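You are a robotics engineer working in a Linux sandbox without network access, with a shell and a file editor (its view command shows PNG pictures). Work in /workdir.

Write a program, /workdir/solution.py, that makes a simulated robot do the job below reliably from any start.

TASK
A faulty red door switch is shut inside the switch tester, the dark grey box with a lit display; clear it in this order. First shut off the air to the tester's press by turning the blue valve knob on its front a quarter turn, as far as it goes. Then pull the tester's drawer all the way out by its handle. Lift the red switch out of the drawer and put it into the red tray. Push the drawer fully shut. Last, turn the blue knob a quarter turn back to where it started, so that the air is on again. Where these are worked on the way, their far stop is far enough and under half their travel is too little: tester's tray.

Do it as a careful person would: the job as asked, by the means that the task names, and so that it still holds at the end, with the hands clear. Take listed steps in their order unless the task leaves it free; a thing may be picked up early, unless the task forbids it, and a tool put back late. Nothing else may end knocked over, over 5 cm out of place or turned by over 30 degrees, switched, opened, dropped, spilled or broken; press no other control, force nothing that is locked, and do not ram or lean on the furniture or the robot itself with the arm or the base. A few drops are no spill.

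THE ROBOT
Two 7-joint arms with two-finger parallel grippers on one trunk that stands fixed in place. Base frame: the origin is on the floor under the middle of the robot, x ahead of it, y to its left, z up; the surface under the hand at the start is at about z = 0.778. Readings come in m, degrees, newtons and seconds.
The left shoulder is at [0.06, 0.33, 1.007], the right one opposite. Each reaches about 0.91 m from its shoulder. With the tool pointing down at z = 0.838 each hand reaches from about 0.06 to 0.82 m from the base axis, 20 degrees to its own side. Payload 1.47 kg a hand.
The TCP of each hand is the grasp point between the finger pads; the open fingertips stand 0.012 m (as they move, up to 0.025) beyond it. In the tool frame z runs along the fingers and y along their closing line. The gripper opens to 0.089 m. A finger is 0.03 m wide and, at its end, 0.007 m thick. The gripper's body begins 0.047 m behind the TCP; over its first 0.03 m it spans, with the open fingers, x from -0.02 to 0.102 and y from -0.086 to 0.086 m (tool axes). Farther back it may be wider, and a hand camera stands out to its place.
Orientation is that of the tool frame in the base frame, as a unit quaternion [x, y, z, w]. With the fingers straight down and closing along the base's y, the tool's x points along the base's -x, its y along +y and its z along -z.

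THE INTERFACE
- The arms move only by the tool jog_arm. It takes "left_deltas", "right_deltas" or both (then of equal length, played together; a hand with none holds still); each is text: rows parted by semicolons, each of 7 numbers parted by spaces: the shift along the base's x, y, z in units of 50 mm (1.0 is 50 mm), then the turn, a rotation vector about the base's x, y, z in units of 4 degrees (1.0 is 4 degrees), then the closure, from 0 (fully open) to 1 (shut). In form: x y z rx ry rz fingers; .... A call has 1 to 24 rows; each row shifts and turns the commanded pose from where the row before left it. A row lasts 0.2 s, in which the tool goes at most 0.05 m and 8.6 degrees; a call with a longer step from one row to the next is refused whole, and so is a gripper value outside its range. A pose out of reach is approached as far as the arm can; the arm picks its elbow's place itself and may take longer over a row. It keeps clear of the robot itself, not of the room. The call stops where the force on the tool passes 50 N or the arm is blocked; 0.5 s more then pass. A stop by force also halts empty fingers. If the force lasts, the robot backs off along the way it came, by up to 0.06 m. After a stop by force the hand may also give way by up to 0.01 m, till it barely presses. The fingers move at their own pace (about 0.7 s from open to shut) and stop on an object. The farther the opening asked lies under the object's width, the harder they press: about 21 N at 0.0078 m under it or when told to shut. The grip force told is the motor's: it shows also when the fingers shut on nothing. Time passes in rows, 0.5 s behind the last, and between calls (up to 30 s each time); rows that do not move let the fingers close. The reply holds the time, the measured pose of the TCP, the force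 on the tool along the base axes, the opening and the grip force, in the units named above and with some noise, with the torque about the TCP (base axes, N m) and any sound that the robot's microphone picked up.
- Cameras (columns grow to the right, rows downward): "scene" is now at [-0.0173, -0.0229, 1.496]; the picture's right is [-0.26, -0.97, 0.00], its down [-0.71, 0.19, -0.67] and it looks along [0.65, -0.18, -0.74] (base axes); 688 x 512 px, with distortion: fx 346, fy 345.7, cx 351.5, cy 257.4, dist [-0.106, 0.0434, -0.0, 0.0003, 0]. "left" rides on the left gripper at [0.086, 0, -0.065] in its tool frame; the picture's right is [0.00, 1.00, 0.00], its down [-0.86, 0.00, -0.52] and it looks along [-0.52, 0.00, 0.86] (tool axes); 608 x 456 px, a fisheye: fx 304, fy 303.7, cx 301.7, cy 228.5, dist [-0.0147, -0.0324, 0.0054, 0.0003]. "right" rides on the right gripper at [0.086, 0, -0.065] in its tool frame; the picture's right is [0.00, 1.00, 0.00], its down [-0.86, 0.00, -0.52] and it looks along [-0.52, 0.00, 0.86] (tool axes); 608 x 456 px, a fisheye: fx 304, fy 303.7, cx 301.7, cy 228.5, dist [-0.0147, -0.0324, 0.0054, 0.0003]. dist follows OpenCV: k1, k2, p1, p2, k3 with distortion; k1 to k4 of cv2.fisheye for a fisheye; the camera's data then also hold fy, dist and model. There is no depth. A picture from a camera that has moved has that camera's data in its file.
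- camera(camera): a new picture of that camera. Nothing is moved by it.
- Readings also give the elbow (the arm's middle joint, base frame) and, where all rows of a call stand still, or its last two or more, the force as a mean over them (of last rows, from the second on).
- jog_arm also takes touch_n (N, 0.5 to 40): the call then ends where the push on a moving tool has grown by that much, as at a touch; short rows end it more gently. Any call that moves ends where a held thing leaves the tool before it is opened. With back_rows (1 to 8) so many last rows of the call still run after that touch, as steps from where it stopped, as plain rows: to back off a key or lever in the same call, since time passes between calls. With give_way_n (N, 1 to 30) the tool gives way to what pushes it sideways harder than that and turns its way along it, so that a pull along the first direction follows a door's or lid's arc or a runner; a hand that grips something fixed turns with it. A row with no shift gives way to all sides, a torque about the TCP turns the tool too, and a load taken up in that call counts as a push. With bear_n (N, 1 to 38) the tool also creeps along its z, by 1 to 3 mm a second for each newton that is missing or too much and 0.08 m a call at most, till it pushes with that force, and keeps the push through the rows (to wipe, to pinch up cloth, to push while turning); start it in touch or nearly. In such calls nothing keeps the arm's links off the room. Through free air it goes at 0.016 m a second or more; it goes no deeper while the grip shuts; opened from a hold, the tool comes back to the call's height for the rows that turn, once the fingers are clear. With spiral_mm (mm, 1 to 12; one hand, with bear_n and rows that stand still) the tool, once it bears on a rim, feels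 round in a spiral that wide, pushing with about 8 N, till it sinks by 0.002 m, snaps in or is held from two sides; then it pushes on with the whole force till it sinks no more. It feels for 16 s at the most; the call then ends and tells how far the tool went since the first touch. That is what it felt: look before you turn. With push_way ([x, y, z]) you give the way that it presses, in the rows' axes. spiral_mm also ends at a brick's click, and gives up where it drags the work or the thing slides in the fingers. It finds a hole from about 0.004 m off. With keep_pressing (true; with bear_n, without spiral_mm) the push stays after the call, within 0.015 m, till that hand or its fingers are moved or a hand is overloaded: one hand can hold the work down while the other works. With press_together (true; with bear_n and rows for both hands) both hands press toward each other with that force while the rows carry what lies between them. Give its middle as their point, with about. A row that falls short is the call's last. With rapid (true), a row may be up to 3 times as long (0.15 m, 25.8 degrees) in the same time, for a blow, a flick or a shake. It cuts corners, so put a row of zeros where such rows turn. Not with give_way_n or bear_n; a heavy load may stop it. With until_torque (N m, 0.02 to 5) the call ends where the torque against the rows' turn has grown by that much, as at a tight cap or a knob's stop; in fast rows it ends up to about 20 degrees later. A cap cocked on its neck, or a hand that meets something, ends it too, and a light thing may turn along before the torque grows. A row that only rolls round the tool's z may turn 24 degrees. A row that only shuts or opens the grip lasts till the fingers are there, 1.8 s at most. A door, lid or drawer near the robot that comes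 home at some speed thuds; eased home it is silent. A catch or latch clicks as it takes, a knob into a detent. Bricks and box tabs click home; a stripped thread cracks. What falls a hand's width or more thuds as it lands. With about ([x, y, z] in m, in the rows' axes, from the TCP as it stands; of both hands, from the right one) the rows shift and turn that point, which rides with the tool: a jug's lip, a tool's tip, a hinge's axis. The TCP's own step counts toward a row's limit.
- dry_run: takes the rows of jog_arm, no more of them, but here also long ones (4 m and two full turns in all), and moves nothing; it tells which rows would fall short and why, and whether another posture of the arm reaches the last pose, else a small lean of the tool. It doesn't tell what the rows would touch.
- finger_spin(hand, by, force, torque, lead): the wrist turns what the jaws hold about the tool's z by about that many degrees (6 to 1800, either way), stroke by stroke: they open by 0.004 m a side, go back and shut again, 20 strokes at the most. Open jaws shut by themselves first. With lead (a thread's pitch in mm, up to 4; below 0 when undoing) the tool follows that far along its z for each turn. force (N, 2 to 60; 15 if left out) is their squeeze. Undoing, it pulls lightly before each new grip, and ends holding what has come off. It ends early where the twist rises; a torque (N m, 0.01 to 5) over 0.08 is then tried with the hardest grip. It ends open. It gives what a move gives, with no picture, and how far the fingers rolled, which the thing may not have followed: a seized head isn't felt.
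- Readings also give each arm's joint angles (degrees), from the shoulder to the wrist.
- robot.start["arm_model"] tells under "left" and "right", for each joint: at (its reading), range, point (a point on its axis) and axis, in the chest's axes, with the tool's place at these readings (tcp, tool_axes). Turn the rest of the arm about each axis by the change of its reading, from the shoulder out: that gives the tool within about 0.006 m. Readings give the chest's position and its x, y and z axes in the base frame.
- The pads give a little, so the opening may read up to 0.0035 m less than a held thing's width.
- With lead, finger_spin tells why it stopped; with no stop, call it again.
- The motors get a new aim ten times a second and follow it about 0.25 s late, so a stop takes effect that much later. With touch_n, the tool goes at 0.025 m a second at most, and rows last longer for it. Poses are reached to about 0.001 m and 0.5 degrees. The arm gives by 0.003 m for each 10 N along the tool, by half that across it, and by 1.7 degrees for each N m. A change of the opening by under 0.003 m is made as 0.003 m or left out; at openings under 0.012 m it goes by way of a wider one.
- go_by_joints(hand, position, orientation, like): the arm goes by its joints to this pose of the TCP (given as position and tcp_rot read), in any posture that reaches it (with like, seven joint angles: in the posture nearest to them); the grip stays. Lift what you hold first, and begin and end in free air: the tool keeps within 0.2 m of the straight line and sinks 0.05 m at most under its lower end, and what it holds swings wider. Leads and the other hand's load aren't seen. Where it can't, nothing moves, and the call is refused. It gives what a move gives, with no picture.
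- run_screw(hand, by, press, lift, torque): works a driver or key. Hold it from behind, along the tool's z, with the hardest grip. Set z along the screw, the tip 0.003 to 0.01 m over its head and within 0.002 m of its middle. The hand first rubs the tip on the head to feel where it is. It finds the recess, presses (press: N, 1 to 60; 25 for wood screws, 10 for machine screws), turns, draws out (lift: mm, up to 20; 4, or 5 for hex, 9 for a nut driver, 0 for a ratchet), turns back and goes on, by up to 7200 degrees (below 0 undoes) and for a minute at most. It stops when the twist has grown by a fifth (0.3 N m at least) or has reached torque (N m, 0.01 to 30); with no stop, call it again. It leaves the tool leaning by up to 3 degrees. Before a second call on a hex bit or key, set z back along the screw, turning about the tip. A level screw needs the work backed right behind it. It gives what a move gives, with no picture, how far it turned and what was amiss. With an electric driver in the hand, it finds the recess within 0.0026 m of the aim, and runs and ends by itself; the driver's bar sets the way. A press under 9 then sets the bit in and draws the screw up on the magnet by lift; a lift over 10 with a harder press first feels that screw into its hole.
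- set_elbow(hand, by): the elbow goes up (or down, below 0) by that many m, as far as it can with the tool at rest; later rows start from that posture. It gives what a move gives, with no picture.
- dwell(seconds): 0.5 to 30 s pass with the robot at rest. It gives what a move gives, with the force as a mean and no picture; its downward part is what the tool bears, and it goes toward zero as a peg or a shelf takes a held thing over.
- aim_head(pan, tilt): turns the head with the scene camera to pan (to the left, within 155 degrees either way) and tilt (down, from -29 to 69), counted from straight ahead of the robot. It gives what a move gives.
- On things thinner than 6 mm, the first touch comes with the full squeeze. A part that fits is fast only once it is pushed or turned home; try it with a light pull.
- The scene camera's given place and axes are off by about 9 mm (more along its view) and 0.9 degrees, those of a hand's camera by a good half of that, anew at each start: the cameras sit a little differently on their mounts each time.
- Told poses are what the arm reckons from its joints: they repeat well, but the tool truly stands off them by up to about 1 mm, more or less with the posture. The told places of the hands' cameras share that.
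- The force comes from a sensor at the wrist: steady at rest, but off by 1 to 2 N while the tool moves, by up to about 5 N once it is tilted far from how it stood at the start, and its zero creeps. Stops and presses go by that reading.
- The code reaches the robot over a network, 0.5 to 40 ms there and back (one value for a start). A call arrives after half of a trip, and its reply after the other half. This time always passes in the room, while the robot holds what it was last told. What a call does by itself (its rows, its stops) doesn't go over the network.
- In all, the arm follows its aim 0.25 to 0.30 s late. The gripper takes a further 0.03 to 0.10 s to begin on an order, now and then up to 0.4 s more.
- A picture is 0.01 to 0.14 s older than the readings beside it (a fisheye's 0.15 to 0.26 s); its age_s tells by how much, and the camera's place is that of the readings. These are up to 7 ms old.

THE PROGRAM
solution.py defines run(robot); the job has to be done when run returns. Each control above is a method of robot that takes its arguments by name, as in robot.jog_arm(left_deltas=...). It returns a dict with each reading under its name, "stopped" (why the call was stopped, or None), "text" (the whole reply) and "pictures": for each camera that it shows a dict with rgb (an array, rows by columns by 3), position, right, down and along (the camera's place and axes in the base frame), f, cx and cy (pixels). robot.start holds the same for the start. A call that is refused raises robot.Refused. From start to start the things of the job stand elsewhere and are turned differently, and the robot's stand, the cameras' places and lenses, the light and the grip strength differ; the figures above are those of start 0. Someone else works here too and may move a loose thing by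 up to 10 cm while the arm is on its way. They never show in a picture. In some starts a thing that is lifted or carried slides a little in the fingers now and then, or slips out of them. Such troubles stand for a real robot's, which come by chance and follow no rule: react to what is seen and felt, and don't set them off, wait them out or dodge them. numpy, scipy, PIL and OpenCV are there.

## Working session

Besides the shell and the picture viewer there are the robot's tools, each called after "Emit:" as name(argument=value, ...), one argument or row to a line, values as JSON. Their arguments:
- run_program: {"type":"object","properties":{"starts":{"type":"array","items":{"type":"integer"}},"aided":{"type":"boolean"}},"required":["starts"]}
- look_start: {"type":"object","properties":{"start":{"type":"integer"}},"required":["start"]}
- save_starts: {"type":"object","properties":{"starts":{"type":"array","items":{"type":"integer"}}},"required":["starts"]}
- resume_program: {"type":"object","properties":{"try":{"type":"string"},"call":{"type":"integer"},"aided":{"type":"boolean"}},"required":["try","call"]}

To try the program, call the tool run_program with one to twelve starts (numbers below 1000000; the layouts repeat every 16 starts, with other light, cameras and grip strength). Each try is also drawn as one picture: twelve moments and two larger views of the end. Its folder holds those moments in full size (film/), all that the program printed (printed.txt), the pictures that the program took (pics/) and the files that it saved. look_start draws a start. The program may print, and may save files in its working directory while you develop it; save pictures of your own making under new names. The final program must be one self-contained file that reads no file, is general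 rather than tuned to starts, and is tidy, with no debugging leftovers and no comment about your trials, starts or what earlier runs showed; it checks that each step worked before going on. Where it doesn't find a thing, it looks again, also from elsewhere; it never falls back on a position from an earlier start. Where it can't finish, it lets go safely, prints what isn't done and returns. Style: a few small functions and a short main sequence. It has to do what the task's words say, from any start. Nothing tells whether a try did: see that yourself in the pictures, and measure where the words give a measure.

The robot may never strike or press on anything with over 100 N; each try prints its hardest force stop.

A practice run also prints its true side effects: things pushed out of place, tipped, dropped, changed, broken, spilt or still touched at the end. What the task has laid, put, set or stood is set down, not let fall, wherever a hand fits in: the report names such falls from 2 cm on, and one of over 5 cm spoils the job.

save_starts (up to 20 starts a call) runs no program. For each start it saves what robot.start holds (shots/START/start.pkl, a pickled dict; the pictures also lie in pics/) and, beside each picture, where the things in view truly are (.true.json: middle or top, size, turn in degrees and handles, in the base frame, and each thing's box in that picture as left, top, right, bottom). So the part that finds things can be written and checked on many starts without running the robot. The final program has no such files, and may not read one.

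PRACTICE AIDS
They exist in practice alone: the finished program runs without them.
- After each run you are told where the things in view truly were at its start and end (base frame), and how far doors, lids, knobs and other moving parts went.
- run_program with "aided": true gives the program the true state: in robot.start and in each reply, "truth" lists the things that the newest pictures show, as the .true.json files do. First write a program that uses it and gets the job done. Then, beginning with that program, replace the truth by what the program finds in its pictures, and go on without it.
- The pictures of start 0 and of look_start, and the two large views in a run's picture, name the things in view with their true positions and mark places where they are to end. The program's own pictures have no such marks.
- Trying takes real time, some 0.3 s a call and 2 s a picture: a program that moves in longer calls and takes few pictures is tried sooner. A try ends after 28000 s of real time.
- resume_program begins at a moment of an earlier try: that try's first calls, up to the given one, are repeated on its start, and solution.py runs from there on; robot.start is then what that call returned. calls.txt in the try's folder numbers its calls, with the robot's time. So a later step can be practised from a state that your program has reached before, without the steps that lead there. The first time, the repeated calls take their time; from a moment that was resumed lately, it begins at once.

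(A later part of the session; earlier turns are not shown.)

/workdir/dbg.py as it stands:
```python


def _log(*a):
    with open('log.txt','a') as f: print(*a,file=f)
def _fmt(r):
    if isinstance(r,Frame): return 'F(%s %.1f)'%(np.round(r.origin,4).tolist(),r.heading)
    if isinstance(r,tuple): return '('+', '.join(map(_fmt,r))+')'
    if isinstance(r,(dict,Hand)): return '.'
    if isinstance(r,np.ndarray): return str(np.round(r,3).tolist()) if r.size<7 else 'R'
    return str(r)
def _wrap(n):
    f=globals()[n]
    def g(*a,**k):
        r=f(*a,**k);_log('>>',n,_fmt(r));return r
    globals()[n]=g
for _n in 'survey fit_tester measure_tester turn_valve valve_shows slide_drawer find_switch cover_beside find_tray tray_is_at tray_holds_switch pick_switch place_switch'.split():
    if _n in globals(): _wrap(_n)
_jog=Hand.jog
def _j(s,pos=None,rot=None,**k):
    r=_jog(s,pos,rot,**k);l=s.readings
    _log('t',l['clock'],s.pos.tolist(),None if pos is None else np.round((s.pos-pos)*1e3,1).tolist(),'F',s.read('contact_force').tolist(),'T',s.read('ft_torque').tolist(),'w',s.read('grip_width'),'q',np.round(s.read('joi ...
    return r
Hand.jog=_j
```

View /workdir/runs/009_start29/film.png

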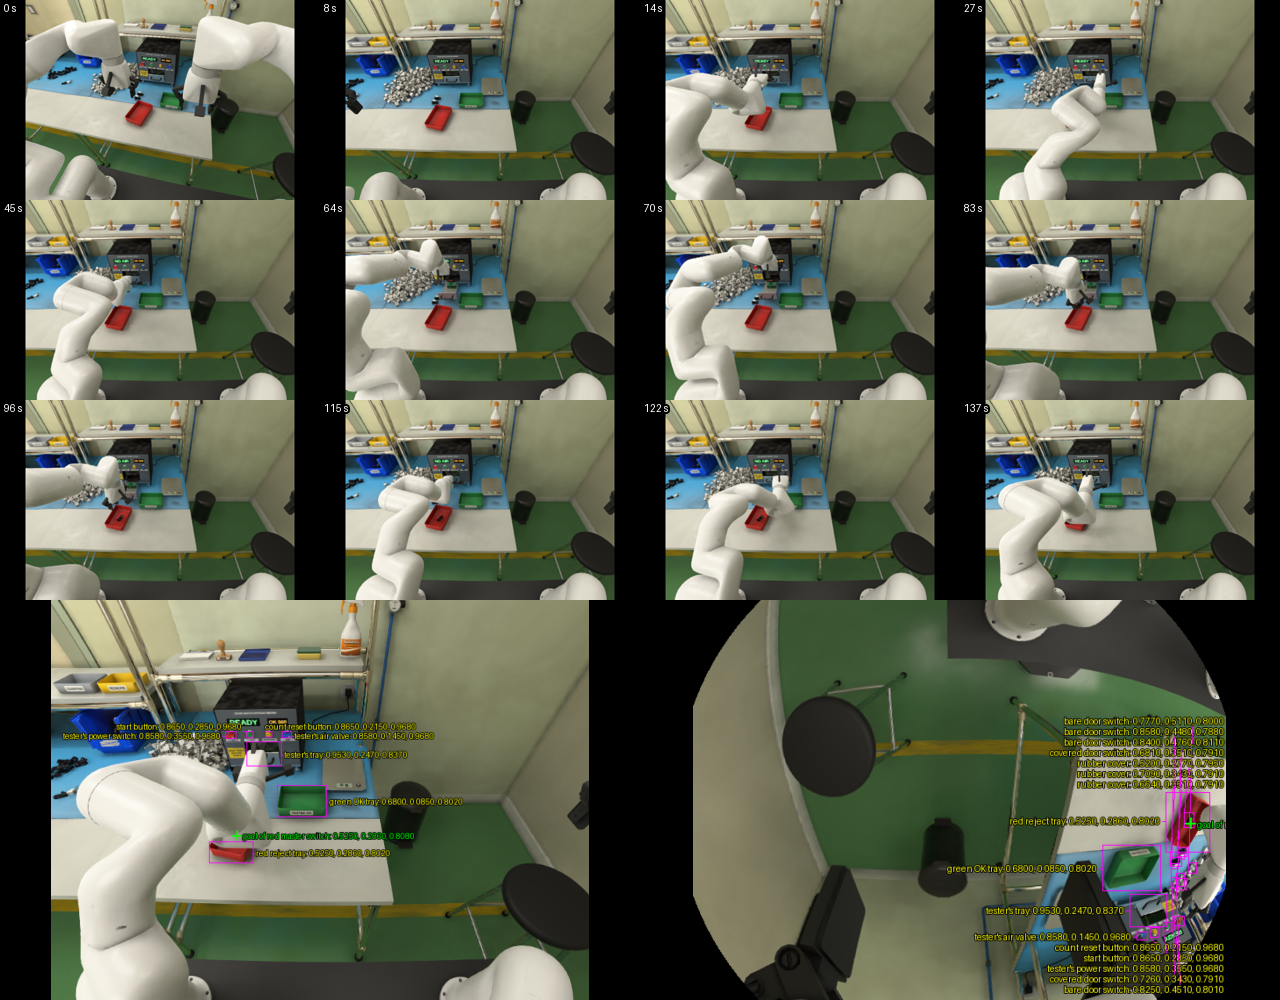

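Emit:
run_program(
  starts=[1003,5210,20417,77734,123461,250008,400015,654322,800109,999996],
)

```text
start 1003: the program ran to its end; ended at 139 s after 85 calls; force stops 0; side effects: none; picture: runs/010_start1003/film.png
truly, at the start (base frame, m): tester's air valve middle [0.758, 0.045, 0.968], turned to 90.0 degrees (shut 0.0, open 90.0); tester's tray middle [0.853, 0.147, 0.837], slid to 0.0 (shut 0.0, open 0.19); red reject tray middle [0.414, -0.045, 0.8], turned 105.0 degrees; rubber cover middle [0.564, 0.251, 0.791], turned -90.0 degrees; covered door switch middle [0.581, 0.251, 0.791], turned -90.0 degrees; green OK tray middle [0.58, -0.015, 0.802], turned -90.0 degrees; rubber cover middle [0.609, 0.243, 0.791], turned -90.0 degrees; covered door switch middle [0.626, 0.243, 0.791], turned -90.0 degrees; tester's power switch middle [0.758, 0.255, 0.968], turned to 90.0 degrees (shut 0.0, open 90.0); start button middle [0.765, 0.185, 0.968], slid to -0.0 (shut 0.0, open 0.004)
truly, at the end (base frame, m): tester's air valve middle [0.758, 0.045, 0.968], turned to 90.0 degrees (shut 0.0, open 90.0); tester's tray middle [0.853, 0.147, 0.837], slid to -0.0 (shut 0.0, open 0.19); red master switch middle [0.421, -0.046, 0.791], turned -90.0 degrees; red reject tray middle [0.414, -0.045, 0.8], turned 105.0 degrees; count reset button middle [0.765, 0.115, 0.968], slid to -0.0 (shut 0.0, open 0.004); start button middle [0.765, 0.185, 0.968], slid to -0.0 (shut 0.0, open 0.004); tester's power switch middle [0.758, 0.255, 0.968], turned to 90.0 degrees (shut 0.0, open 90.0); green OK tray middle [0.58, -0.015, 0.802], turned -90.0 degrees; rubber cover middle [0.564, 0.251, 0.791], turned -90.0 degrees; rubber cover middle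 [0.609, 0.243, 0.791], turned -90.0 degrees; covered door switch middle [0.581, 0.251, 0.791], turned -90.0 degrees; covered door switch middle [0.626, 0.243, 0.791], turned -90.0 degrees; rubber cover middle [0.404, -0.046, 0.794], turned -90.0 degrees; bare door switch middle [0.725, 0.351, 0.801], turned -74.0 degrees; bare door switch middle [0.758, 0.348, 0.788], turned 12.0 degrees; bare door switch middle [0.677, 0.411, 0.8], turned 40.0 degrees
truly, parts that move: tester's air valve turns from 0 (shut) to 90 (open) degrees: 90 at the start, -0 to 90 on the way, 90 at the end; tester's tray slides from 0 (shut) to 190 (open) mm: 0 at the start, 0 to 190 on the way, -0 at the end; tester's power switch turns from 0 (shut) to 90 (open) degrees: 90 at the start, 90 to 90 on the way, 90 at the end; start button slides from 0 (shut) to 4 (open) mm: -0 at the start, -0 to -0 on the way, -0 at the end; count reset button slides from 0 (shut) to 4 (open) mm: -0 at the start, -0 to -0 on the way, -0 at the end; cover's boot slides from 0 (shut) to 4 (open) mm: 0 at the start, 0 to 0 on the way, 0 at the end; switch plunger slides from 0 (shut) to 8 (open) mm: 0 at the start, 0 to 0.1 on the way, -0 at the end; tester's ram slides from 0 (shut) to 27 (open) mm: -0 at the start, -0 to -0 on the way, -0 at the end

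start 5210: the program ran to its end; ended at 146 s after 86 calls; force stops 0; side effects: none; picture: runs/010_start5210/film.png
truly, at the start (base frame, m): tester's air valve middle [0.808, 0.095, 0.968], turned to 90.0 degrees (shut 0.0, open 90.0); tester's tray middle [0.903, 0.198, 0.837], slid to 0.0 (shut 0.0, open 0.19); red reject tray middle [0.35, 0.281, 0.8], turned -138.0 degrees; green OK tray middle [0.63, 0.035, 0.802], turned -90.0 degrees
truly, at the end (base frame, m): tester's air valve middle [0.808, 0.095, 0.968], turned to 90.0 degrees (shut 0.0, open 90.0); tester's tray middle [0.903, 0.198, 0.837], slid to -0.0 (shut 0.0, open 0.19); red master switch middle [0.352, 0.28, 0.793], turned -117.0 degrees; red reject tray middle [0.35, 0.281, 0.8], turned -138.0 degrees; count reset button middle [0.815, 0.165, 0.968], slid to -0.0 (shut 0.0, open 0.004); start button middle [0.815, 0.235, 0.968], slid to -0.0 (shut 0.0, open 0.004); tester's power switch middle [0.808, 0.305, 0.968], turned to 90.0 degrees (shut 0.0, open 90.0); green OK tray middle [0.63, 0.035, 0.802], turned -90.0 degrees; rubber cover middle [0.614, 0.301, 0.791], turned -90.0 degrees; rubber cover middle [0.659, 0.293, 0.791], turned -90.0 degrees; covered door switch middle [0.631, 0.301, 0.791], turned -90.0 degrees; covered door switch middle [0.676, 0.293, 0.791], turned -90.0 degrees; bare door switch middle [0.775, 0.401, 0.801], turned -74.0 degrees; rubber cover middle [0.337, 0.288, 0.793], turned -117.0 degrees; bare door switch middle [0.79, 0.426, 0.811], turned -67.0 degrees; bare door switch middle [0.807, 0.398, 0.788], turned 12.0 degrees
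truly, parts that move: tester's air valve turns from 0 (shut) to 90 (open) degrees: 90 at the start, -0 to 90 on the way, 90 at the end; tester's tray slides from 0 (shut) to 190 (open) mm: 0 at the start, 0 to 190 on the way, -0 at the end; count reset button slides from 0 (shut) to 4 (open) mm: -0 at the start, -0 to -0 on the way, -0 at the end; start button slides from 0 (shut) to 4 (open) mm: -0 at the start, -0 to -0 on the way, -0 at the end; tester's power switch turns from 0 (shut) to 90 (open) degrees: 90 at the start, 90 to 90 on the way, 90 at the end; cover's boot slides from 0 (shut) to 4 (open) mm: 0 at the start, 0 to 0 on the way, 0 at the end; switch plunger slides from 0 (shut) to 8 (open) mm: 0 at the start, 0 to 0.1 on the way, 0.1 at the end; tester's ram slides from 0 (shut) to 27 (open) mm: -0 at the start, -0 to -0 on the way, -0 at the end

start 20417: the program ran to its end; ended at 138 s after 85 calls; force stops 0; side effects: none; picture: runs/010_start20417/film.png
truly, at the start (base frame, m): tester's air valve middle [0.808, 0.095, 0.968], turned to 90.0 degrees (shut 0.0, open 90.0); tester's tray middle [0.903, 0.198, 0.837], slid to 0.0 (shut 0.0, open 0.19); red reject tray middle [0.43, 0.355, 0.8], turned -144.0 degrees; rubber cover middle [0.614, 0.301, 0.791], turned -90.0 degrees; covered door switch middle [0.631, 0.301, 0.791], turned -90.0 degrees; bare door switch middle [0.604, 0.582, 0.798], turned -52.0 degrees; bare door switch middle [0.649, 0.508, 0.788], turned -33.0 degrees; tester's power switch middle [0.808, 0.305, 0.968], turned to 90.0 degrees (shut 0.0, open 90.0); bare door switch middle [0.648, 0.549, 0.805], turned -63.0 degrees; bare door switch middle [0.671, 0.572, 0.832], turned 157.0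 degrees; bare door switch middle [0.677, 0.55, 0.821], turned 91.0 degrees; bare door switch middle [0.672, 0.563, 0.811], turned -64.0 degrees; rubber cover middle [0.659, 0.293, 0.791], turned -90.0 degrees; covered door switch middle [0.676, 0.293, 0.791], turned -90.0 degrees
truly, at the end (base frame, m): tester's air valve middle [0.808, 0.095, 0.968], turned to 90.0 degrees (shut 0.0, open 90.0); tester's tray middle [0.903, 0.198, 0.837], slid to -0.0 (shut 0.0, open 0.19); red master switch middle [0.431, 0.357, 0.793], turned -123.0 degrees; red reject tray middle [0.43, 0.355, 0.8], turned -144.0 degrees; count reset button middle [0.815, 0.165, 0.968], slid to -0.0 (shut 0.0, open 0.004); start button middle [0.815, 0.235, 0.968], slid to -0.0 (shut 0.0, open 0.004); tester's power switch middle [0.808, 0.305, 0.968], turned to 90.0 degrees (shut 0.0, open 90.0); green OK tray middle [0.63, 0.035, 0.802], turned -90.0 degrees; rubber cover middle [0.659, 0.293, 0.791], turned -90.0 degrees; rubber cover middle [0.614, 0.301, 0.791], turned -90.0 degrees; covered door switch middle [0.631, 0.301, 0.791], turned -90.0 degrees; covered door switch middle [0.676, 0.293, 0.791], turned -90.0 degrees; rubber cover middle [0.417, 0.366, 0.793], turned -123.0 degrees; bare door switch middle [0.775, 0.401, 0.801], turned -74.0 degrees; bare door switch middle [0.807, 0.398, 0.788], turned 12.0 degrees; bare door switch middle [0.79, 0.426, 0.811], turned -67.0 degrees
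truly, parts that move: tester's air valve turns from 0 (shut) to 90 (open) degrees: 90 at the start, -0 to 90 on the way, 90 at the end; tester's tray slides from 0 (shut) to 190 (open) mm: 0 at the start, 0 to 190 on the way, -0 at the end; tester's power switch turns from 0 (shut) to 90 (open) degrees: 90 at the start, 90 to 90 on the way, 90 at the end; count reset button slides from 0 (shut) to 4 (open) mm: -0 at the start, -0 to -0 on the way, -0 at the end; start button slides from 0 (shut) to 4 (open) mm: -0 at the start, -0 to -0 on the way, -0 at the end; cover's boot slides from 0 (shut) to 4 (open) mm: 0 at the start, 0 to 0 on the way, 0 at the end; switch plunger slides from 0 (shut) to 8 (open) mm: 0 at the start, 0 to 0.1 on the way, 0 at the end; tester's ram slides from 0 (shut) to 27 (open) mm: -0 at the start, -0 to -0 on the way, -0 at the end

start 77734: the program ran to its end; ended at 145 s after 85 calls; force stops 0; side effects: none; picture: runs/010_start77734/film.png
truly, at the start (base frame, m): tester's air valve middle [0.758, -0.355, 0.968], turned to 90.0 degrees (shut 0.0, open 90.0); tester's tray middle [0.853, -0.253, 0.837], slid to 0.0 (shut 0.0, open 0.19); red reject tray middle [0.382, -0.235, 0.8], turned -76.0 degrees; green OK tray middle [0.58, -0.415, 0.802], turned -90.0 degrees; count reset button middle [0.765, -0.285, 0.968], slid to -0.0 (shut 0.0, open 0.004)
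truly, at the end (base frame, m): tester's air valve middle [0.758, -0.355, 0.968], turned to 90.0 degrees (shut 0.0, open 90.0); tester's tray middle [0.853, -0.253, 0.837], slid to -0.0 (shut 0.0, open 0.19); red master switch middle [0.384, -0.235, 0.791], turned -89.0 degrees; red reject tray middle [0.383, -0.235, 0.8], turned -76.0 degrees; count reset button middle [0.765, -0.285, 0.968], slid to -0.0 (shut 0.0, open 0.004); start button middle [0.765, -0.215, 0.968], slid to -0.0 (shut 0.0, open 0.004); tester's power switch middle [0.758, -0.145, 0.968], turned to 90.0 degrees (shut 0.0, open 90.0); green OK tray middle [0.58, -0.415, 0.802], turned -90.0 degrees; rubber cover middle [0.564, -0.149, 0.791], turned -90.0 degrees; rubber cover middle [0.609, -0.157, 0.791], turned -90.0 degrees; covered door switch middle [0.581, -0.149, 0.791], turned -90.0 degrees; covered door switch middle [0.626, -0.157, 0.791], turned -90.0 degrees; cover's boot middle [0.599, -0.143, 0.791], slid to 0.0 (shut 0.0, open 0.004); cover's boot middle [0.554, -0.135, 0.791], slid to 0.0 (shut 0.0, open 0.004); rubber cover middle [0.367, -0.236, 0.794], turned -89.0 degrees; bare door switch middle [0.725, -0.049, 0.801], turned -74.0 degrees
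truly, parts that move: tester's air valve turns from 0 (shut) to 90 (open) degrees: 90 at the start, -0 to 90 on the way, 90 at the end; tester's tray slides from 0 (shut) to 190 (open) mm: 0 at the start, 0 to 190 on the way, -0 at the end; count reset button slides from 0 (shut) to 4 (open) mm: -0 at the start, -0 to -0 on the way, -0 at the end; start button slides from 0 (shut) to 4 (open) mm: -0 at the start, -0 to -0 on the way, -0 at the end; tester's power switch turns from 0 (shut) to 90 (open) degrees: 90 at the start, 90 to 90 on the way, 90 at the end; cover's boot slides from 0 (shut) to 4 (open) mm: 0 at the start, 0 to 0 on the way, 0 at the end; switch plunger slides from 0 (shut) to 8 (open) mm: 0 at the start, 0 to 0.1 on the way, 0.1 at the end; tester's ram slides from 0 (shut) to 27 (open) mm: -0 at the start, -0 to -0 on the way, -0 at the end

start 123461: the program ran to its end; ended at 140 s after 85 calls; force stops 0; side effects: none; picture: runs/010_start123461/film.png
truly, at the start (base frame, m): tester's air valve middle [0.758, 0.145, 0.968], turned to 90.0 degrees (shut 0.0, open 90.0); tester's tray middle [0.853, 0.247, 0.837], slid to 0.0 (shut 0.0, open 0.19); red reject tray middle [0.295, 0.225, 0.8], turned -138.0 degrees; rubber cover middle [0.564, 0.351, 0.791], turned -90.0 degrees; covered door switch middle [0.581, 0.351, 0.791], turned -90.0 degrees; rubber cover middle [0.609, 0.343, 0.791], turned -90.0 degrees; tester's power switch middle [0.758, 0.355, 0.968], turned to 90.0 degrees (shut 0.0, open 90.0); start button middle [0.765, 0.285, 0.968], slid to -0.0 (shut 0.0, open 0.004); covered door switch middle [0.626, 0.343, 0.791], turned -90.0 degrees; count reset button middle [0.765, 0.215, 0.968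], slid to -0.0 (shut 0.0, open 0.004)
truly, at the end (base frame, m): tester's air valve middle [0.758, 0.145, 0.968], turned to 90.0 degrees (shut 0.0, open 90.0); tester's tray middle [0.853, 0.247, 0.837], slid to -0.0 (shut 0.0, open 0.19); red master switch middle [0.299, 0.222, 0.793], turned -118.0 degrees; red reject tray middle [0.295, 0.225, 0.8], turned -138.0 degrees; count reset button middle [0.765, 0.215, 0.968], slid to -0.0 (shut 0.0, open 0.004); start button middle [0.765, 0.285, 0.968], slid to -0.0 (shut 0.0, open 0.004); tester's power switch middle [0.758, 0.355, 0.968], turned to 90.0 degrees (shut 0.0, open 90.0); green OK tray middle [0.58, 0.085, 0.802], turned -90.0 degrees; rubber cover middle [0.564, 0.351, 0.791], turned -90.0 degrees; rubber cover middle [0.609, 0.343, 0.791], turned -90.0 degrees; covered door switch middle [0.581, 0.351, 0.791], turned -90.0 degrees; covered door switch middle [0.626, 0.343, 0.791], turned -90.0 degrees; rubber cover middle [0.284, 0.23, 0.793], turned -118.0 degrees; bare door switch middle [0.725, 0.451, 0.801], turned -74.0 degrees; bare door switch middle [0.74, 0.476, 0.811], turned -67.0 degrees; bare door switch middle [0.758, 0.448, 0.788], turned 12.0 degrees
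truly, parts that move: tester's air valve turns from 0 (shut) to 90 (open) degrees: 90 at the start, -0 to 90 on the way, 90 at the end; tester's tray slides from 0 (shut) to 190 (open) mm: 0 at the start, 0 to 190 on the way, -0 at the end; tester's power switch turns from 0 (shut) to 90 (open) degrees: 90 at the start, 90 to 90 on the way, 90 at the end; start button slides from 0 (shut) to 4 (open) mm: -0 at the start, -0 to -0 on the way, -0 at the end; count reset button slides from 0 (shut) to 4 (open) mm: -0 at the start, -0 to -0 on the way, -0 at the end; cover's boot slides from 0 (shut) to 4 (open) mm: 0 at the start, 0 to 0 on the way, 0 at the end; switch plunger slides from 0 (shut) to 8 (open) mm: 0 at the start, 0 to 0.1 on the way, -0 at the end; tester's ram slides from 0 (shut) to 27 (open) mm: -0 at the start, -0 to -0 on the way, -0 at the end

start 250008: the program ran to its end; ended at 145 s after 86 calls; force stops 0; side effects: none; picture: runs/010_start250008/film.png
truly, at the start (base frame, m): tester's air valve middle [0.758, 0.045, 0.968], turned to 90.0 degrees (shut 0.0, open 90.0); tester's tray middle [0.853, 0.147, 0.837], slid to 0.0 (shut 0.0, open 0.19); red reject tray middle [0.379, 0.066, 0.8], turned -170.0 degrees; rubber cover middle [0.564, 0.251, 0.791], turned -90.0 degrees; covered door switch middle [0.581, 0.251, 0.791], turned -90.0 degrees; rubber cover middle [0.609, 0.243, 0.791], turned -90.0 degrees; tester's power switch middle [0.758, 0.255, 0.968], turned to 90.0 degrees (shut 0.0, open 90.0); covered door switch middle [0.626, 0.243, 0.791], turned -90.0 degrees; green OK tray middle [0.58, -0.015, 0.802], turned -90.0 degrees; start button middle [0.765, 0.185, 0.968], slid to -0.0 (shut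 0.0, open 0.004)
truly, at the end (base frame, m): tester's air valve middle [0.758, 0.045, 0.968], turned to 90.0 degrees (shut 0.0, open 90.0); tester's tray middle [0.853, 0.147, 0.837], slid to -0.0 (shut 0.0, open 0.19); red master switch middle [0.381, 0.066, 0.793], turned -149.0 degrees; red reject tray middle [0.379, 0.066, 0.8], turned -170.0 degrees; count reset button middle [0.765, 0.115, 0.968], slid to -0.0 (shut 0.0, open 0.004); start button middle [0.765, 0.185, 0.968], slid to -0.0 (shut 0.0, open 0.004); tester's power switch middle [0.758, 0.255, 0.968], turned to 90.0 degrees (shut 0.0, open 90.0); green OK tray middle [0.58, -0.015, 0.802], turned -90.0 degrees; rubber cover middle [0.609, 0.243, 0.791], turned -90.0 degrees; rubber cover middle [0.564, 0.251, 0.791], turned -90.0 degrees; covered door switch middle [0.581, 0.251, 0.791], turned -90.0 degrees; covered door switch middle [0.626, 0.243, 0.791], turned -90.0 degrees; rubber cover middle [0.373, 0.08, 0.793], turned -149.0 degrees; bare door switch middle [0.725, 0.351, 0.801], turned -74.0 degrees; bare door switch middle [0.758, 0.348, 0.788], turned 12.0 degrees; bare door switch middle [0.677, 0.411, 0.8], turned 40.0 degrees
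truly, parts that move: tester's air valve turns from 0 (shut) to 90 (open) degrees: 90 at the start, -0 to 90 on the way, 90 at the end; tester's tray slides from 0 (shut) to 190 (open) mm: 0 at the start, 0 to 190 on the way, -0 at the end; tester's power switch turns from 0 (shut) to 90 (open) degrees: 90 at the start, 90 to 90 on the way, 90 at the end; start button slides from 0 (shut) to 4 (open) mm: -0 at the start, -0 to -0 on the way, -0 at the end; count reset button slides from 0 (shut) to 4 (open) mm: -0 at the start, -0 to -0 on the way, -0 at the end; cover's boot slides from 0 (shut) to 4 (open) mm: 0 at the start, 0 to 0 on the way, 0 at the end; switch plunger slides from 0 (shut) to 8 (open) mm: 0 at the start, 0 to 0.1 on the way, 0.1 at the end; tester's ram slides from 0 (shut) to 27 (open) mm: -0 at the start, -0 to -0 on the way, -0 at the end

start 400015: the program ran to its end; ended at 142 s after 85 calls; force stops 0; side effects: none; picture: runs/010_start400015/film.png
truly, at the start (base frame, m): tester's air valve middle [0.758, 0.145, 0.968], turned to 90.0 degrees (shut 0.0, open 90.0); tester's tray middle [0.853, 0.247, 0.837], slid to 0.0 (shut 0.0, open 0.19); red reject tray middle [0.326, 0.081, 0.8], turned 92.0 degrees; green OK tray middle [0.58, 0.085, 0.802], turned -90.0 degrees; parts scale tare button middle [0.669, -0.125, 0.799], slid to -0.0 (shut 0.0, open 0.002)
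truly, at the end (base frame, m): tester's air valve middle [0.758, 0.145, 0.968], turned to 90.0 degrees (shut 0.0, open 90.0); tester's tray middle [0.853, 0.247, 0.837], slid to -0.0 (shut 0.0, open 0.19); red master switch middle [0.329, 0.08, 0.791], turned -89.0 degrees; red reject tray middle [0.327, 0.081, 0.8], turned 92.0 degrees; count reset button middle [0.765, 0.215, 0.968], slid to -0.0 (shut 0.0, open 0.004); start button middle [0.765, 0.285, 0.968], slid to -0.0 (shut 0.0, open 0.004); tester's power switch middle [0.758, 0.355, 0.968], turned to 90.0 degrees (shut 0.0, open 90.0); green OK tray middle [0.58, 0.085, 0.802], turned -90.0 degrees; rubber cover middle [0.564, 0.351, 0.791], turned -90.0 degrees; rubber cover middle [0.609, 0.343, 0.791], turned -90.0 degrees; covered door switch middle [0.581, 0.351, 0.791], turned -90.0 degrees; covered door switch middle [0.626, 0.343, 0.791], turned -90.0 degrees; rubber cover middle [0.312, 0.08, 0.794], turned -89.0 degrees; bare door switch middle [0.725, 0.451, 0.801], turned -74.0 degrees; bare door switch middle [0.74, 0.476, 0.811], turned -67.0 degrees; bare door switch middle [0.758, 0.448, 0.788], turned 12.0 degrees
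truly, parts that move: tester's air valve turns from 0 (shut) to 90 (open) degrees: 90 at the start, -0 to 90 on the way, 90 at the end; tester's tray slides from 0 (shut) to 190 (open) mm: 0 at the start, 0 to 190 on the way, -0 at the end; parts scale tare button slides from 0 (shut) to 2 (open) mm: -0 at the start, -0 to -0 on the way, -0 at the end; count reset button slides from 0 (shut) to 4 (open) mm: -0 at the start, -0 to -0 on the way, -0 at the end; start button slides from 0 (shut) to 4 (open) mm: -0 at the start, -0 to -0 on the way, -0 at the end; tester's power switch turns from 0 (shut) to 90 (open) degrees: 90 at the start, 90 to 90 on the way, 90 at the end; cover's boot slides from 0 (shut) to 4 (open) mm: 0 at the start, 0 to 0 on the way, 0 at the end; switch plunger slides from 0 (shut) to 8 (open) mm: 0 at the start, 0 to 0.1 on the way, -0 at the end

start 654322: the program ran to its end; ended at 147 s after 85 calls; force stops 0; side effects: none; picture: runs/010_start654322/film.png
truly, at the start (base frame, m): tester's air valve middle [0.758, 0.045, 0.968], turned to 90.0 degrees (shut 0.0, open 90.0); tester's tray middle [0.853, 0.147, 0.837], slid to 0.0 (shut 0.0, open 0.19); red reject tray middle [0.379, 0.155, 0.8], turned -160.0 degrees; rubber cover middle [0.564, 0.251, 0.791], turned -90.0 degrees; green OK tray middle [0.58, -0.015, 0.802], turned -90.0 degrees; covered door switch middle [0.581, 0.251, 0.791], turned -90.0 degrees; tester's power switch middle [0.758, 0.255, 0.968], turned to 90.0 degrees (shut 0.0, open 90.0); rubber cover middle [0.609, 0.243, 0.791], turned -90.0 degrees; covered door switch middle [0.626, 0.243, 0.791], turned -90.0 degrees
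truly, at the end (base frame, m): tester's air valve middle [0.758, 0.045, 0.968], turned to 90.0 degrees (shut 0.0, open 90.0); tester's tray middle [0.853, 0.147, 0.837], slid to -0.0 (shut 0.0, open 0.19); red master switch middle [0.383, 0.151, 0.791], turned -140.0 degrees; red reject tray middle [0.379, 0.155, 0.8], turned -160.0 degrees; count reset button middle [0.765, 0.115, 0.968], slid to -0.0 (shut 0.0, open 0.004); start button middle [0.765, 0.185, 0.968], slid to -0.0 (shut 0.0, open 0.004); tester's power switch middle [0.758, 0.255, 0.968], turned to 90.0 degrees (shut 0.0, open 90.0); green OK tray middle [0.58, -0.015, 0.802], turned -90.0 degrees; rubber cover middle [0.564, 0.251, 0.791], turned -90.0 degrees; rubber cover middle [0.609, 0.243, 0.791], turned -90.0 degrees; covered door switch middle [0.581, 0.251, 0.791], turned -90.0 degrees; covered door switch middle [0.626, 0.243, 0.791], turned -90.0 degrees; rubber cover middle [0.372, 0.163, 0.794], turned -140.0 degrees; bare door switch middle [0.725, 0.351, 0.801], turned -74.0 degrees; bare door switch middle [0.758, 0.348, 0.788], turned 12.0 degrees; bare door switch middle [0.677, 0.411, 0.8], turned 40.0 degrees
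truly, parts that move: tester's air valve turns from 0 (shut) to 90 (open) degrees: 90 at the start, -0 to 90 on the way, 90 at the end; tester's tray slides from 0 (shut) to 190 (open) mm: 0 at the start, 0 to 190 on the way, -0 at the end; tester's power switch turns from 0 (shut) to 90 (open) degrees: 90 at the start, 90 to 90 on the way, 90 at the end; count reset button slides from 0 (shut) to 4 (open) mm: -0 at the start, -0 to -0 on the way, -0 at the end; start button slides from 0 (shut) to 4 (open) mm: -0 at the start, -0 to -0 on the way, -0 at the end; cover's boot slides from 0 (shut) to 4 (open) mm: 0 at the start, 0 to 0 on the way, 0 at the end; switch plunger slides from 0 (shut) to 8 (open) mm: 0 at the start, 0 to 0.1 on the way, 0.1 at the end; tester's ram slides from 0 (shut) to 27 (open) mm: -0 at the start, -0 to -0 on the way, -0 at the end

start 800109: the program ran to its end; ended at 140 s after 86 calls; force stops 0; side effects: none; picture: runs/010_start800109/film.png
truly, at the start (base frame, m): tester's air valve middle [0.858, 0.145, 0.968], turned to 90.0 degrees (shut 0.0, open 90.0); tester's tray middle [0.953, 0.247, 0.837], slid to 0.0 (shut 0.0, open 0.19); red reject tray middle [0.525, 0.286, 0.802], turned 167.0 degrees; green OK tray middle [0.68, 0.085, 0.802], turned -90.0 degrees; rubber cover middle [0.664, 0.351, 0.791], turned -90.0 degrees; covered door switch middle [0.681, 0.351, 0.791], turned -90.0 degrees
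truly, at the end (base frame, m): tester's air valve middle [0.858, 0.145, 0.968], turned to 90.0 degrees (shut 0.0, open 90.0); tester's tray middle [0.953, 0.247, 0.837], slid to 0.0 (shut 0.0, open 0.19); red reject tray middle [0.525, 0.286, 0.802], turned 167.0 degrees; count reset button middle [0.865, 0.215, 0.968], slid to -0.0 (shut 0.0, open 0.004); start button middle [0.865, 0.285, 0.968], slid to -0.0 (shut 0.0, open 0.004); tester's power switch middle [0.858, 0.355, 0.968], turned to 90.0 degrees (shut 0.0, open 90.0); green OK tray middle [0.68, 0.085, 0.802], turned -90.0 degrees; rubber cover middle [0.664, 0.351, 0.791], turned -90.0 degrees; rubber cover middle [0.519, 0.274, 0.795], turned -33.0 degrees; rubber cover middle [0.709, 0.343, 0.791], turned -90.0 degrees; covered door switch middle [0.681, 0.351, 0.791], turned -90.0 degrees; covered door switch middle [0.726, 0.343, 0.791], turned -90.0 degrees; bare door switch middle [0.825, 0.451, 0.801], turned -74.0 degrees; bare door switch middle [0.84, 0.476, 0.811], turned -67.0 degrees; bare door switch middle [0.858, 0.448, 0.788], turned 12.0 degrees; bare door switch middle [0.777, 0.511, 0.8], turned 40.0 degrees
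truly, parts that move: tester's air valve turns from 0 (shut) to 90 (open) degrees: 90 at the start, -0 to 90 on the way, 90 at the end; tester's tray slides from 0 (shut) to 190 (open) mm: 0 at the start, 0 to 190 on the way, 0 at the end; count reset button slides from 0 (shut) to 4 (open) mm: -0 at the start, -0 to -0 on the way, -0 at the end; start button slides from 0 (shut) to 4 (open) mm: -0 at the start, -0 to -0 on the way, -0 at the end; tester's power switch turns from 0 (shut) to 90 (open) degrees: 90 at the start, 90 to 90 on the way, 90 at the end; cover's boot slides from 0 (shut) to 4 (open) mm: 0 at the start, 0 to 0 on the way, 0 at the end; switch plunger slides from 0 (shut) to 8 (open) mm: 0 at the start, 0 to 0.1 on the way, 0.1 at the end; tester's ram slides from 0 (shut) to 27 (open) mm: -0 at the start, -0 to -0 on the way, -0 at the end

start 999996: the program ran to its end; ended at 138 s after 85 calls; force stops 0; side effects: none; picture: runs/010_start999996/film.png
truly, at the start (base frame, m): tester's air valve middle [0.758, 0.145, 0.968], turned to 90.0 degrees (shut 0.0, open 90.0); tester's tray middle [0.853, 0.248, 0.837], slid to 0.0 (shut 0.0, open 0.19); red reject tray middle [0.409, 0.416, 0.8], turned -80.0 degrees; rubber cover middle [0.564, 0.351, 0.791], turned -90.0 degrees; covered door switch middle [0.581, 0.351, 0.791], turned -90.0 degrees; green OK tray middle [0.58, 0.085, 0.802], turned -90.0 degrees; tester's power switch middle [0.758, 0.355, 0.968], turned to 90.0 degrees (shut 0.0, open 90.0); bare door switch middle [0.599, 0.558, 0.788], turned -33.0 degrees; bare door switch middle [0.554, 0.632, 0.798], turned -52.0 degrees; rubber cover middle [0.609, 0.343, 0.791], turned -90.0 degrees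; bare door switch middle [0.627, 0.6, 0.821], turned 91.0 degrees; bare door switch middle [0.621, 0.622, 0.832], turned 157.0 degrees; bare door switch middle [0.598, 0.599, 0.805], turned -63.0 degrees; covered door switch middle [0.626, 0.343, 0.791], turned -90.0 degrees; bare door switch middle [0.622, 0.613, 0.811], turned -64.0 degrees; bare door switch middle [0.642, 0.566, 0.803], turned 83.0 degrees
truly, at the end (base frame, m): tester's air valve middle [0.758, 0.145, 0.968], turned to 90.0 degrees (shut 0.0, open 90.0); tester's tray middle [0.853, 0.248, 0.837], slid to -0.0 (shut 0.0, open 0.19); red master switch middle [0.41, 0.414, 0.793], turned -89.0 degrees; red reject tray middle [0.409, 0.416, 0.8], turned -80.0 degrees; count reset button middle [0.765, 0.215, 0.968], slid to -0.0 (shut 0.0, open 0.004); start button middle [0.765, 0.285, 0.968], slid to -0.0 (shut 0.0, open 0.004); tester's power switch middle [0.758, 0.355, 0.968], turned to 90.0 degrees (shut 0.0, open 90.0); green OK tray middle [0.58, 0.085, 0.802], turned -90.0 degrees; rubber cover middle [0.564, 0.351, 0.791], turned -90.0 degrees; rubber cover middle [0.609, 0.343, 0.791], turned -90.0 degrees; covered door switch middle [0.581, 0.351, 0.791], turned -90.0 degrees; covered door switch middle [0.626, 0.343, 0.791], turned -90.0 degrees; rubber cover middle [0.393, 0.414, 0.793], turned -89.0 degrees; bare door switch middle [0.725, 0.451, 0.801], turned -74.0 degrees; bare door switch middle [0.74, 0.476, 0.811], turned -67.0 degrees; bare door switch middle [0.757, 0.448, 0.788], turned 12.0 degrees
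truly, parts that move: tester's air valve turns from 0 (shut) to 90 (open) degrees: 90 at the start, -0 to 90 on the way, 90 at the end; tester's tray slides from 0 (shut) to 190 (open) mm: 0 at the start, 0 to 190 on the way, -0 at the end; tester's power switch turns from 0 (shut) to 90 (open) degrees: 90 at the start, 90 to 90 on the way, 90 at the end; count reset button slides from 0 (shut) to 4 (open) mm: -0 at the start, -0 to -0 on the way, -0 at the end; start button slides from 0 (shut) to 4 (open) mm: -0 at the start, -0 to -0 on the way, -0 at the end; cover's boot slides from 0 (shut) to 4 (open) mm: 0 at the start, 0 to 0 on the way, 0 at the end; switch plunger slides from 0 (shut) to 8 (open) mm: 0 at the start, 0 to 0.1 on the way, 0.1 at the end; tester's ram slides from 0 (shut) to 27 (open) mm: -0 at the start, -0 to -0 on the way, -0 at the end
```

```bash
cd /workdir && grep -l "master" -r runs/005_start2 shots 2>/dev/null | head; ls runs/010_start1003 runs/010_start1003/pics | head -40; cat runs/010_start1003/calls.txt | cut -c1-140 | sed -n 40,62p
```

```text
runs/005_start2/solution.py
runs/005_start2/printed.txt
runs/010_start1003:
calls.txt
film
film.png
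log.txt
pics
printed.txt
solution.py

runs/010_start1003/pics:
000_left.json
000_left.png
000_right.json
000_right.png
000_scene.json
000_scene.png
006_scene.json
006_scene.png
011_left.json
011_left.png
014_left.json
014_left.png
018_left.json
018_left.png
021_left.json
021_left.png
034_left.json
034_left.png
049_left.json
049_left.png
052_left.json
052_left.png
066_left.json
066_left.png
070_left.json
070_left.png
079_left.json
079_left.png
102_left.json
102_left.png
40 67.4 s camera
41 68.6 s jog_arm
42 69.7 s dwell
43 69.7 s camera
44 70.0 s dry_run
45 71.2 s jog_arm
46 72.5 s jog_arm
47 75.1 s jog_arm
48 76.6 s jog_arm
49 78.3 s jog_arm
50 80.1 s jog_arm
51 80.1 s dry_run
52 83.7 s jog_arm
53 84.8 s dwell
54 84.8 s camera
55 84.8 s dry_run
56 86.0 s jog_arm
57 87.1 s dwell
58 87.1 s camera
59 91.6 s jog_arm
60 92.5 s jog_arm
61 94.1 s jog_arm
62 94.1 s dry_run
```

```bash
cd /workdir && for d in runs/009_* runs/010_*; do echo -n "$d "; grep -m1 'find_tray' $d/log.txt | tr '\n' ' '; grep 'find_tray' $d/log.txt | tail -1; done | sed 's/>> find_tray//g'; for d in runs/008_* runs/009_* runs/010_*; do grep -h 'cover_beside' $d/log.txt; done | cut -c1-90
```

```text
runs/009_start23  (F([0.3879, 0.0855, 0.847] 94.8), True)  (F([0.3972, 0.0764, 0.8244] 95.0), True)
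runs/009_start24  (F([0.3503, 0.0624, 0.823] 9.5), True)  (F([0.3773, 0.0694, 0.8225] 9.8), True)
runs/009_start25  (F([0.3746, -0.1956, 0.811] 137.1), True)  (F([0.3637, -0.1904, 0.8227] 136.7), True)
runs/009_start26  (F([0.3251, 0.2783, 0.831] 42.4), True)  (F([0.3442, 0.2851, 0.8234] 42.5), True)
runs/009_start27  (F([0.3802, -0.0533, 0.827] 106.7), True)  (F([0.4075, -0.0464, 0.8233] 105.4), True)
runs/009_start29  (F([0.5294, 0.2812, 0.815] 167.5), True)  (F([0.5232, 0.2811, 0.8226] 167.4), True)
runs/009_start30  (F([0.4066, -0.0437, 0.823] 112.8), True)  (F([0.3955, -0.0477, 0.8234] 112.2), True)
runs/009_start31  (F([0.3329, 0.07, 0.815] 93.3), True)  (F([0.3184, 0.0815, 0.8237] 92.6), True)
runs/010_start1003  (F([0.4219, -0.0508, 0.799] 105.7), True)  (F([0.4065, -0.0479, 0.8229] 105.2), True)
runs/010_start123461  (F([0.2889, 0.228, 0.823] 42.1), True)  (F([0.289, 0.23, 0.8225] 42.6), True)
runs/010_start20417  (F([0.4291, 0.3432, 0.827] 35.5), True)  (F([0.4255, 0.3607, 0.8229] 36.0), True)
runs/010_start250008  (F([0.3592, 0.0641, 0.839] 10.0), True)  (F([0.3773, 0.073, 0.8232] 9.8), True)
runs/010_start400015  (F([0.3186, 0.0693, 0.815] 92.8), True)  (F([0.3197, 0.0804, 0.8243] 92.4), True)
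runs/010_start5210  (F([0.3393, 0.2686, 0.823] 42.1), True)  (F([0.3443, 0.2855, 0.8233] 42.7), True)
runs/010_start654322  (F([0.3806, 0.1361, 0.827] 19.7), True)  (F([0.3753, 0.1603, 0.8233] 20.5), True)
runs/010_start77734  (F([0.3901, -0.2262, 0.811] 104.0), True)  (F([0.3735, -0.2359, 0.8236] 104.0), True)
runs/010_start800109  (F([0.5065, 0.2734, 0.827] 167.7), True)  (F([0.5225, 0.2796, 0.824] 167.3), True)
runs/010_start999996  (F([0.3944, 0.3903, 0.815] 100.3), True)  (F([0.4014, 0.4139, 0.8236] 99.9), True)
>> cover_beside (0.79670835, F([0.7333, -0.2496, 0.8557] -8.0))
>> cover_beside (0.80788875, F([0.7832, 0.1969, 0.856] -4.0))
>> cover_beside (0.82792354, F([0.7309, 0.1499, 0.8551] -8.0))
>> cover_beside (0.7543292, F([0.7823, 0.2011, 0.8551] -8.0))
>> cover_beside (0.8273716, F([0.7329, 0.252, 0.8561] -8.0))
>> cover_beside (0.80416656, F([0.7312, -0.2497, 0.8554] -8.0))
>> cover_beside (0.87757325, F([0.7825, 0.3011, 0.8564] -8.0))
>> cover_beside (0.82206845, F([0.7312, 0.1476, 0.8545] -4.0))
>> cover_beside (0.7817135, F([0.7319, -0.1503, 0.8547] -8.0))
>> cover_beside (0.75430036, F([0.7812, 0.2001, 0.8554] -8.0))
>> cover_beside (0.8366103, F([0.7313, 0.1503, 0.8553] -8.0))
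>> cover_beside (0.8627629, F([0.8321, 0.2488, 0.8546] -4.0))
>> cover_beside (0.72792625, F([0.7329, 0.1507, 0.8554] -8.0))
>> cover_beside (0.8630104, F([0.7317, 0.2513, 0.8557] -8.0))
>> cover_beside (0.7675705, F([0.7314, 0.1465, 0.8549] -8.0))
>> cover_beside (0.8086207, F([0.7305, 0.2502, 0.8545] -8.0))
>> cover_beside (0.81547403, F([0.7819, 0.2004, 0.8549] -8.0))
>> cover_beside (0.7882104, F([0.7325, 0.1491, 0.8552] -4.0))
>> cover_beside (0.79672885, F([0.7332, 0.2501, 0.8563] -8.0))
>> cover_beside (0.757679, F([0.7821, 0.1995, 0.8553] -8.0))
>> cover_beside (0.76692295, F([0.7321, 0.1484, 0.8553] -4.0))
>> cover_beside (0.7703893, F([0.7307, -0.2495, 0.8556] -8.0))
>> cover_beside (0.75878525, F([0.8317, 0.2497, 0.856] -8.0))
>> cover_beside (0.8029959, F([0.7317, 0.2492, 0.8556] -8.0))
```

```bash
cd /workdir && cat > drop.py <<'EOF'


import random, os
_run = run
class _Dropper:
    """Test rig: lets the switch go once, at a random row of the carry."""
    def __init__(s, robot, k):
        s.r, s.k, s.armed = robot, k, False
    def __getattr__(s, n):
        return getattr(s.r, n)
    def camera(s, **k):
        r = s.r.camera(**k)
        for t in r.get('truth') or []:
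            if 'master' in str(t.get('name')): _log('   TRUE', {a: b for a, b in t.items() if a not in ('box',)})
        return r
    def jog_arm(s, **k):
        key = [a for a in k if a.endswith('_deltas')][0]
        rows = k[key].split(';')
        if s.armed and s.k > 0:
            if len(rows) >= s.k:
                s.r.jog_arm(**dict(k, **{key: ';'.join(rows[:s.k])}))
                s.k = 0
                s.r.jog_arm(**{key: '0 0 0 0 0 0 0.3'})
                r = s.r.jog_arm(**{key: '0 0 0 0 0 0 1'})
                _log('DROPPED at', r[key[:-7] + '_position'])
                return dict(r, stopped='test drop')
            s.k -= len(rows)
        r = s.r.jog_arm(**k)
        if rows[-1].endswith('1.0000') and 0.04 < r[key[:-7] + '_grip_width'] < 0.056: s.armed = True
        return r
def run(robot):
    lo, hi = DROP_ROWS
    k = random.Random(os.urandom(8)).randint(lo, hi)
    _log('drop row', k)
    _run(_Dropper(robot, k))
EOF
(cat main.py dbg.py drop.py; echo "DROP_ROWS=(3,22)") > solution.py
```

```text
(no output)
```

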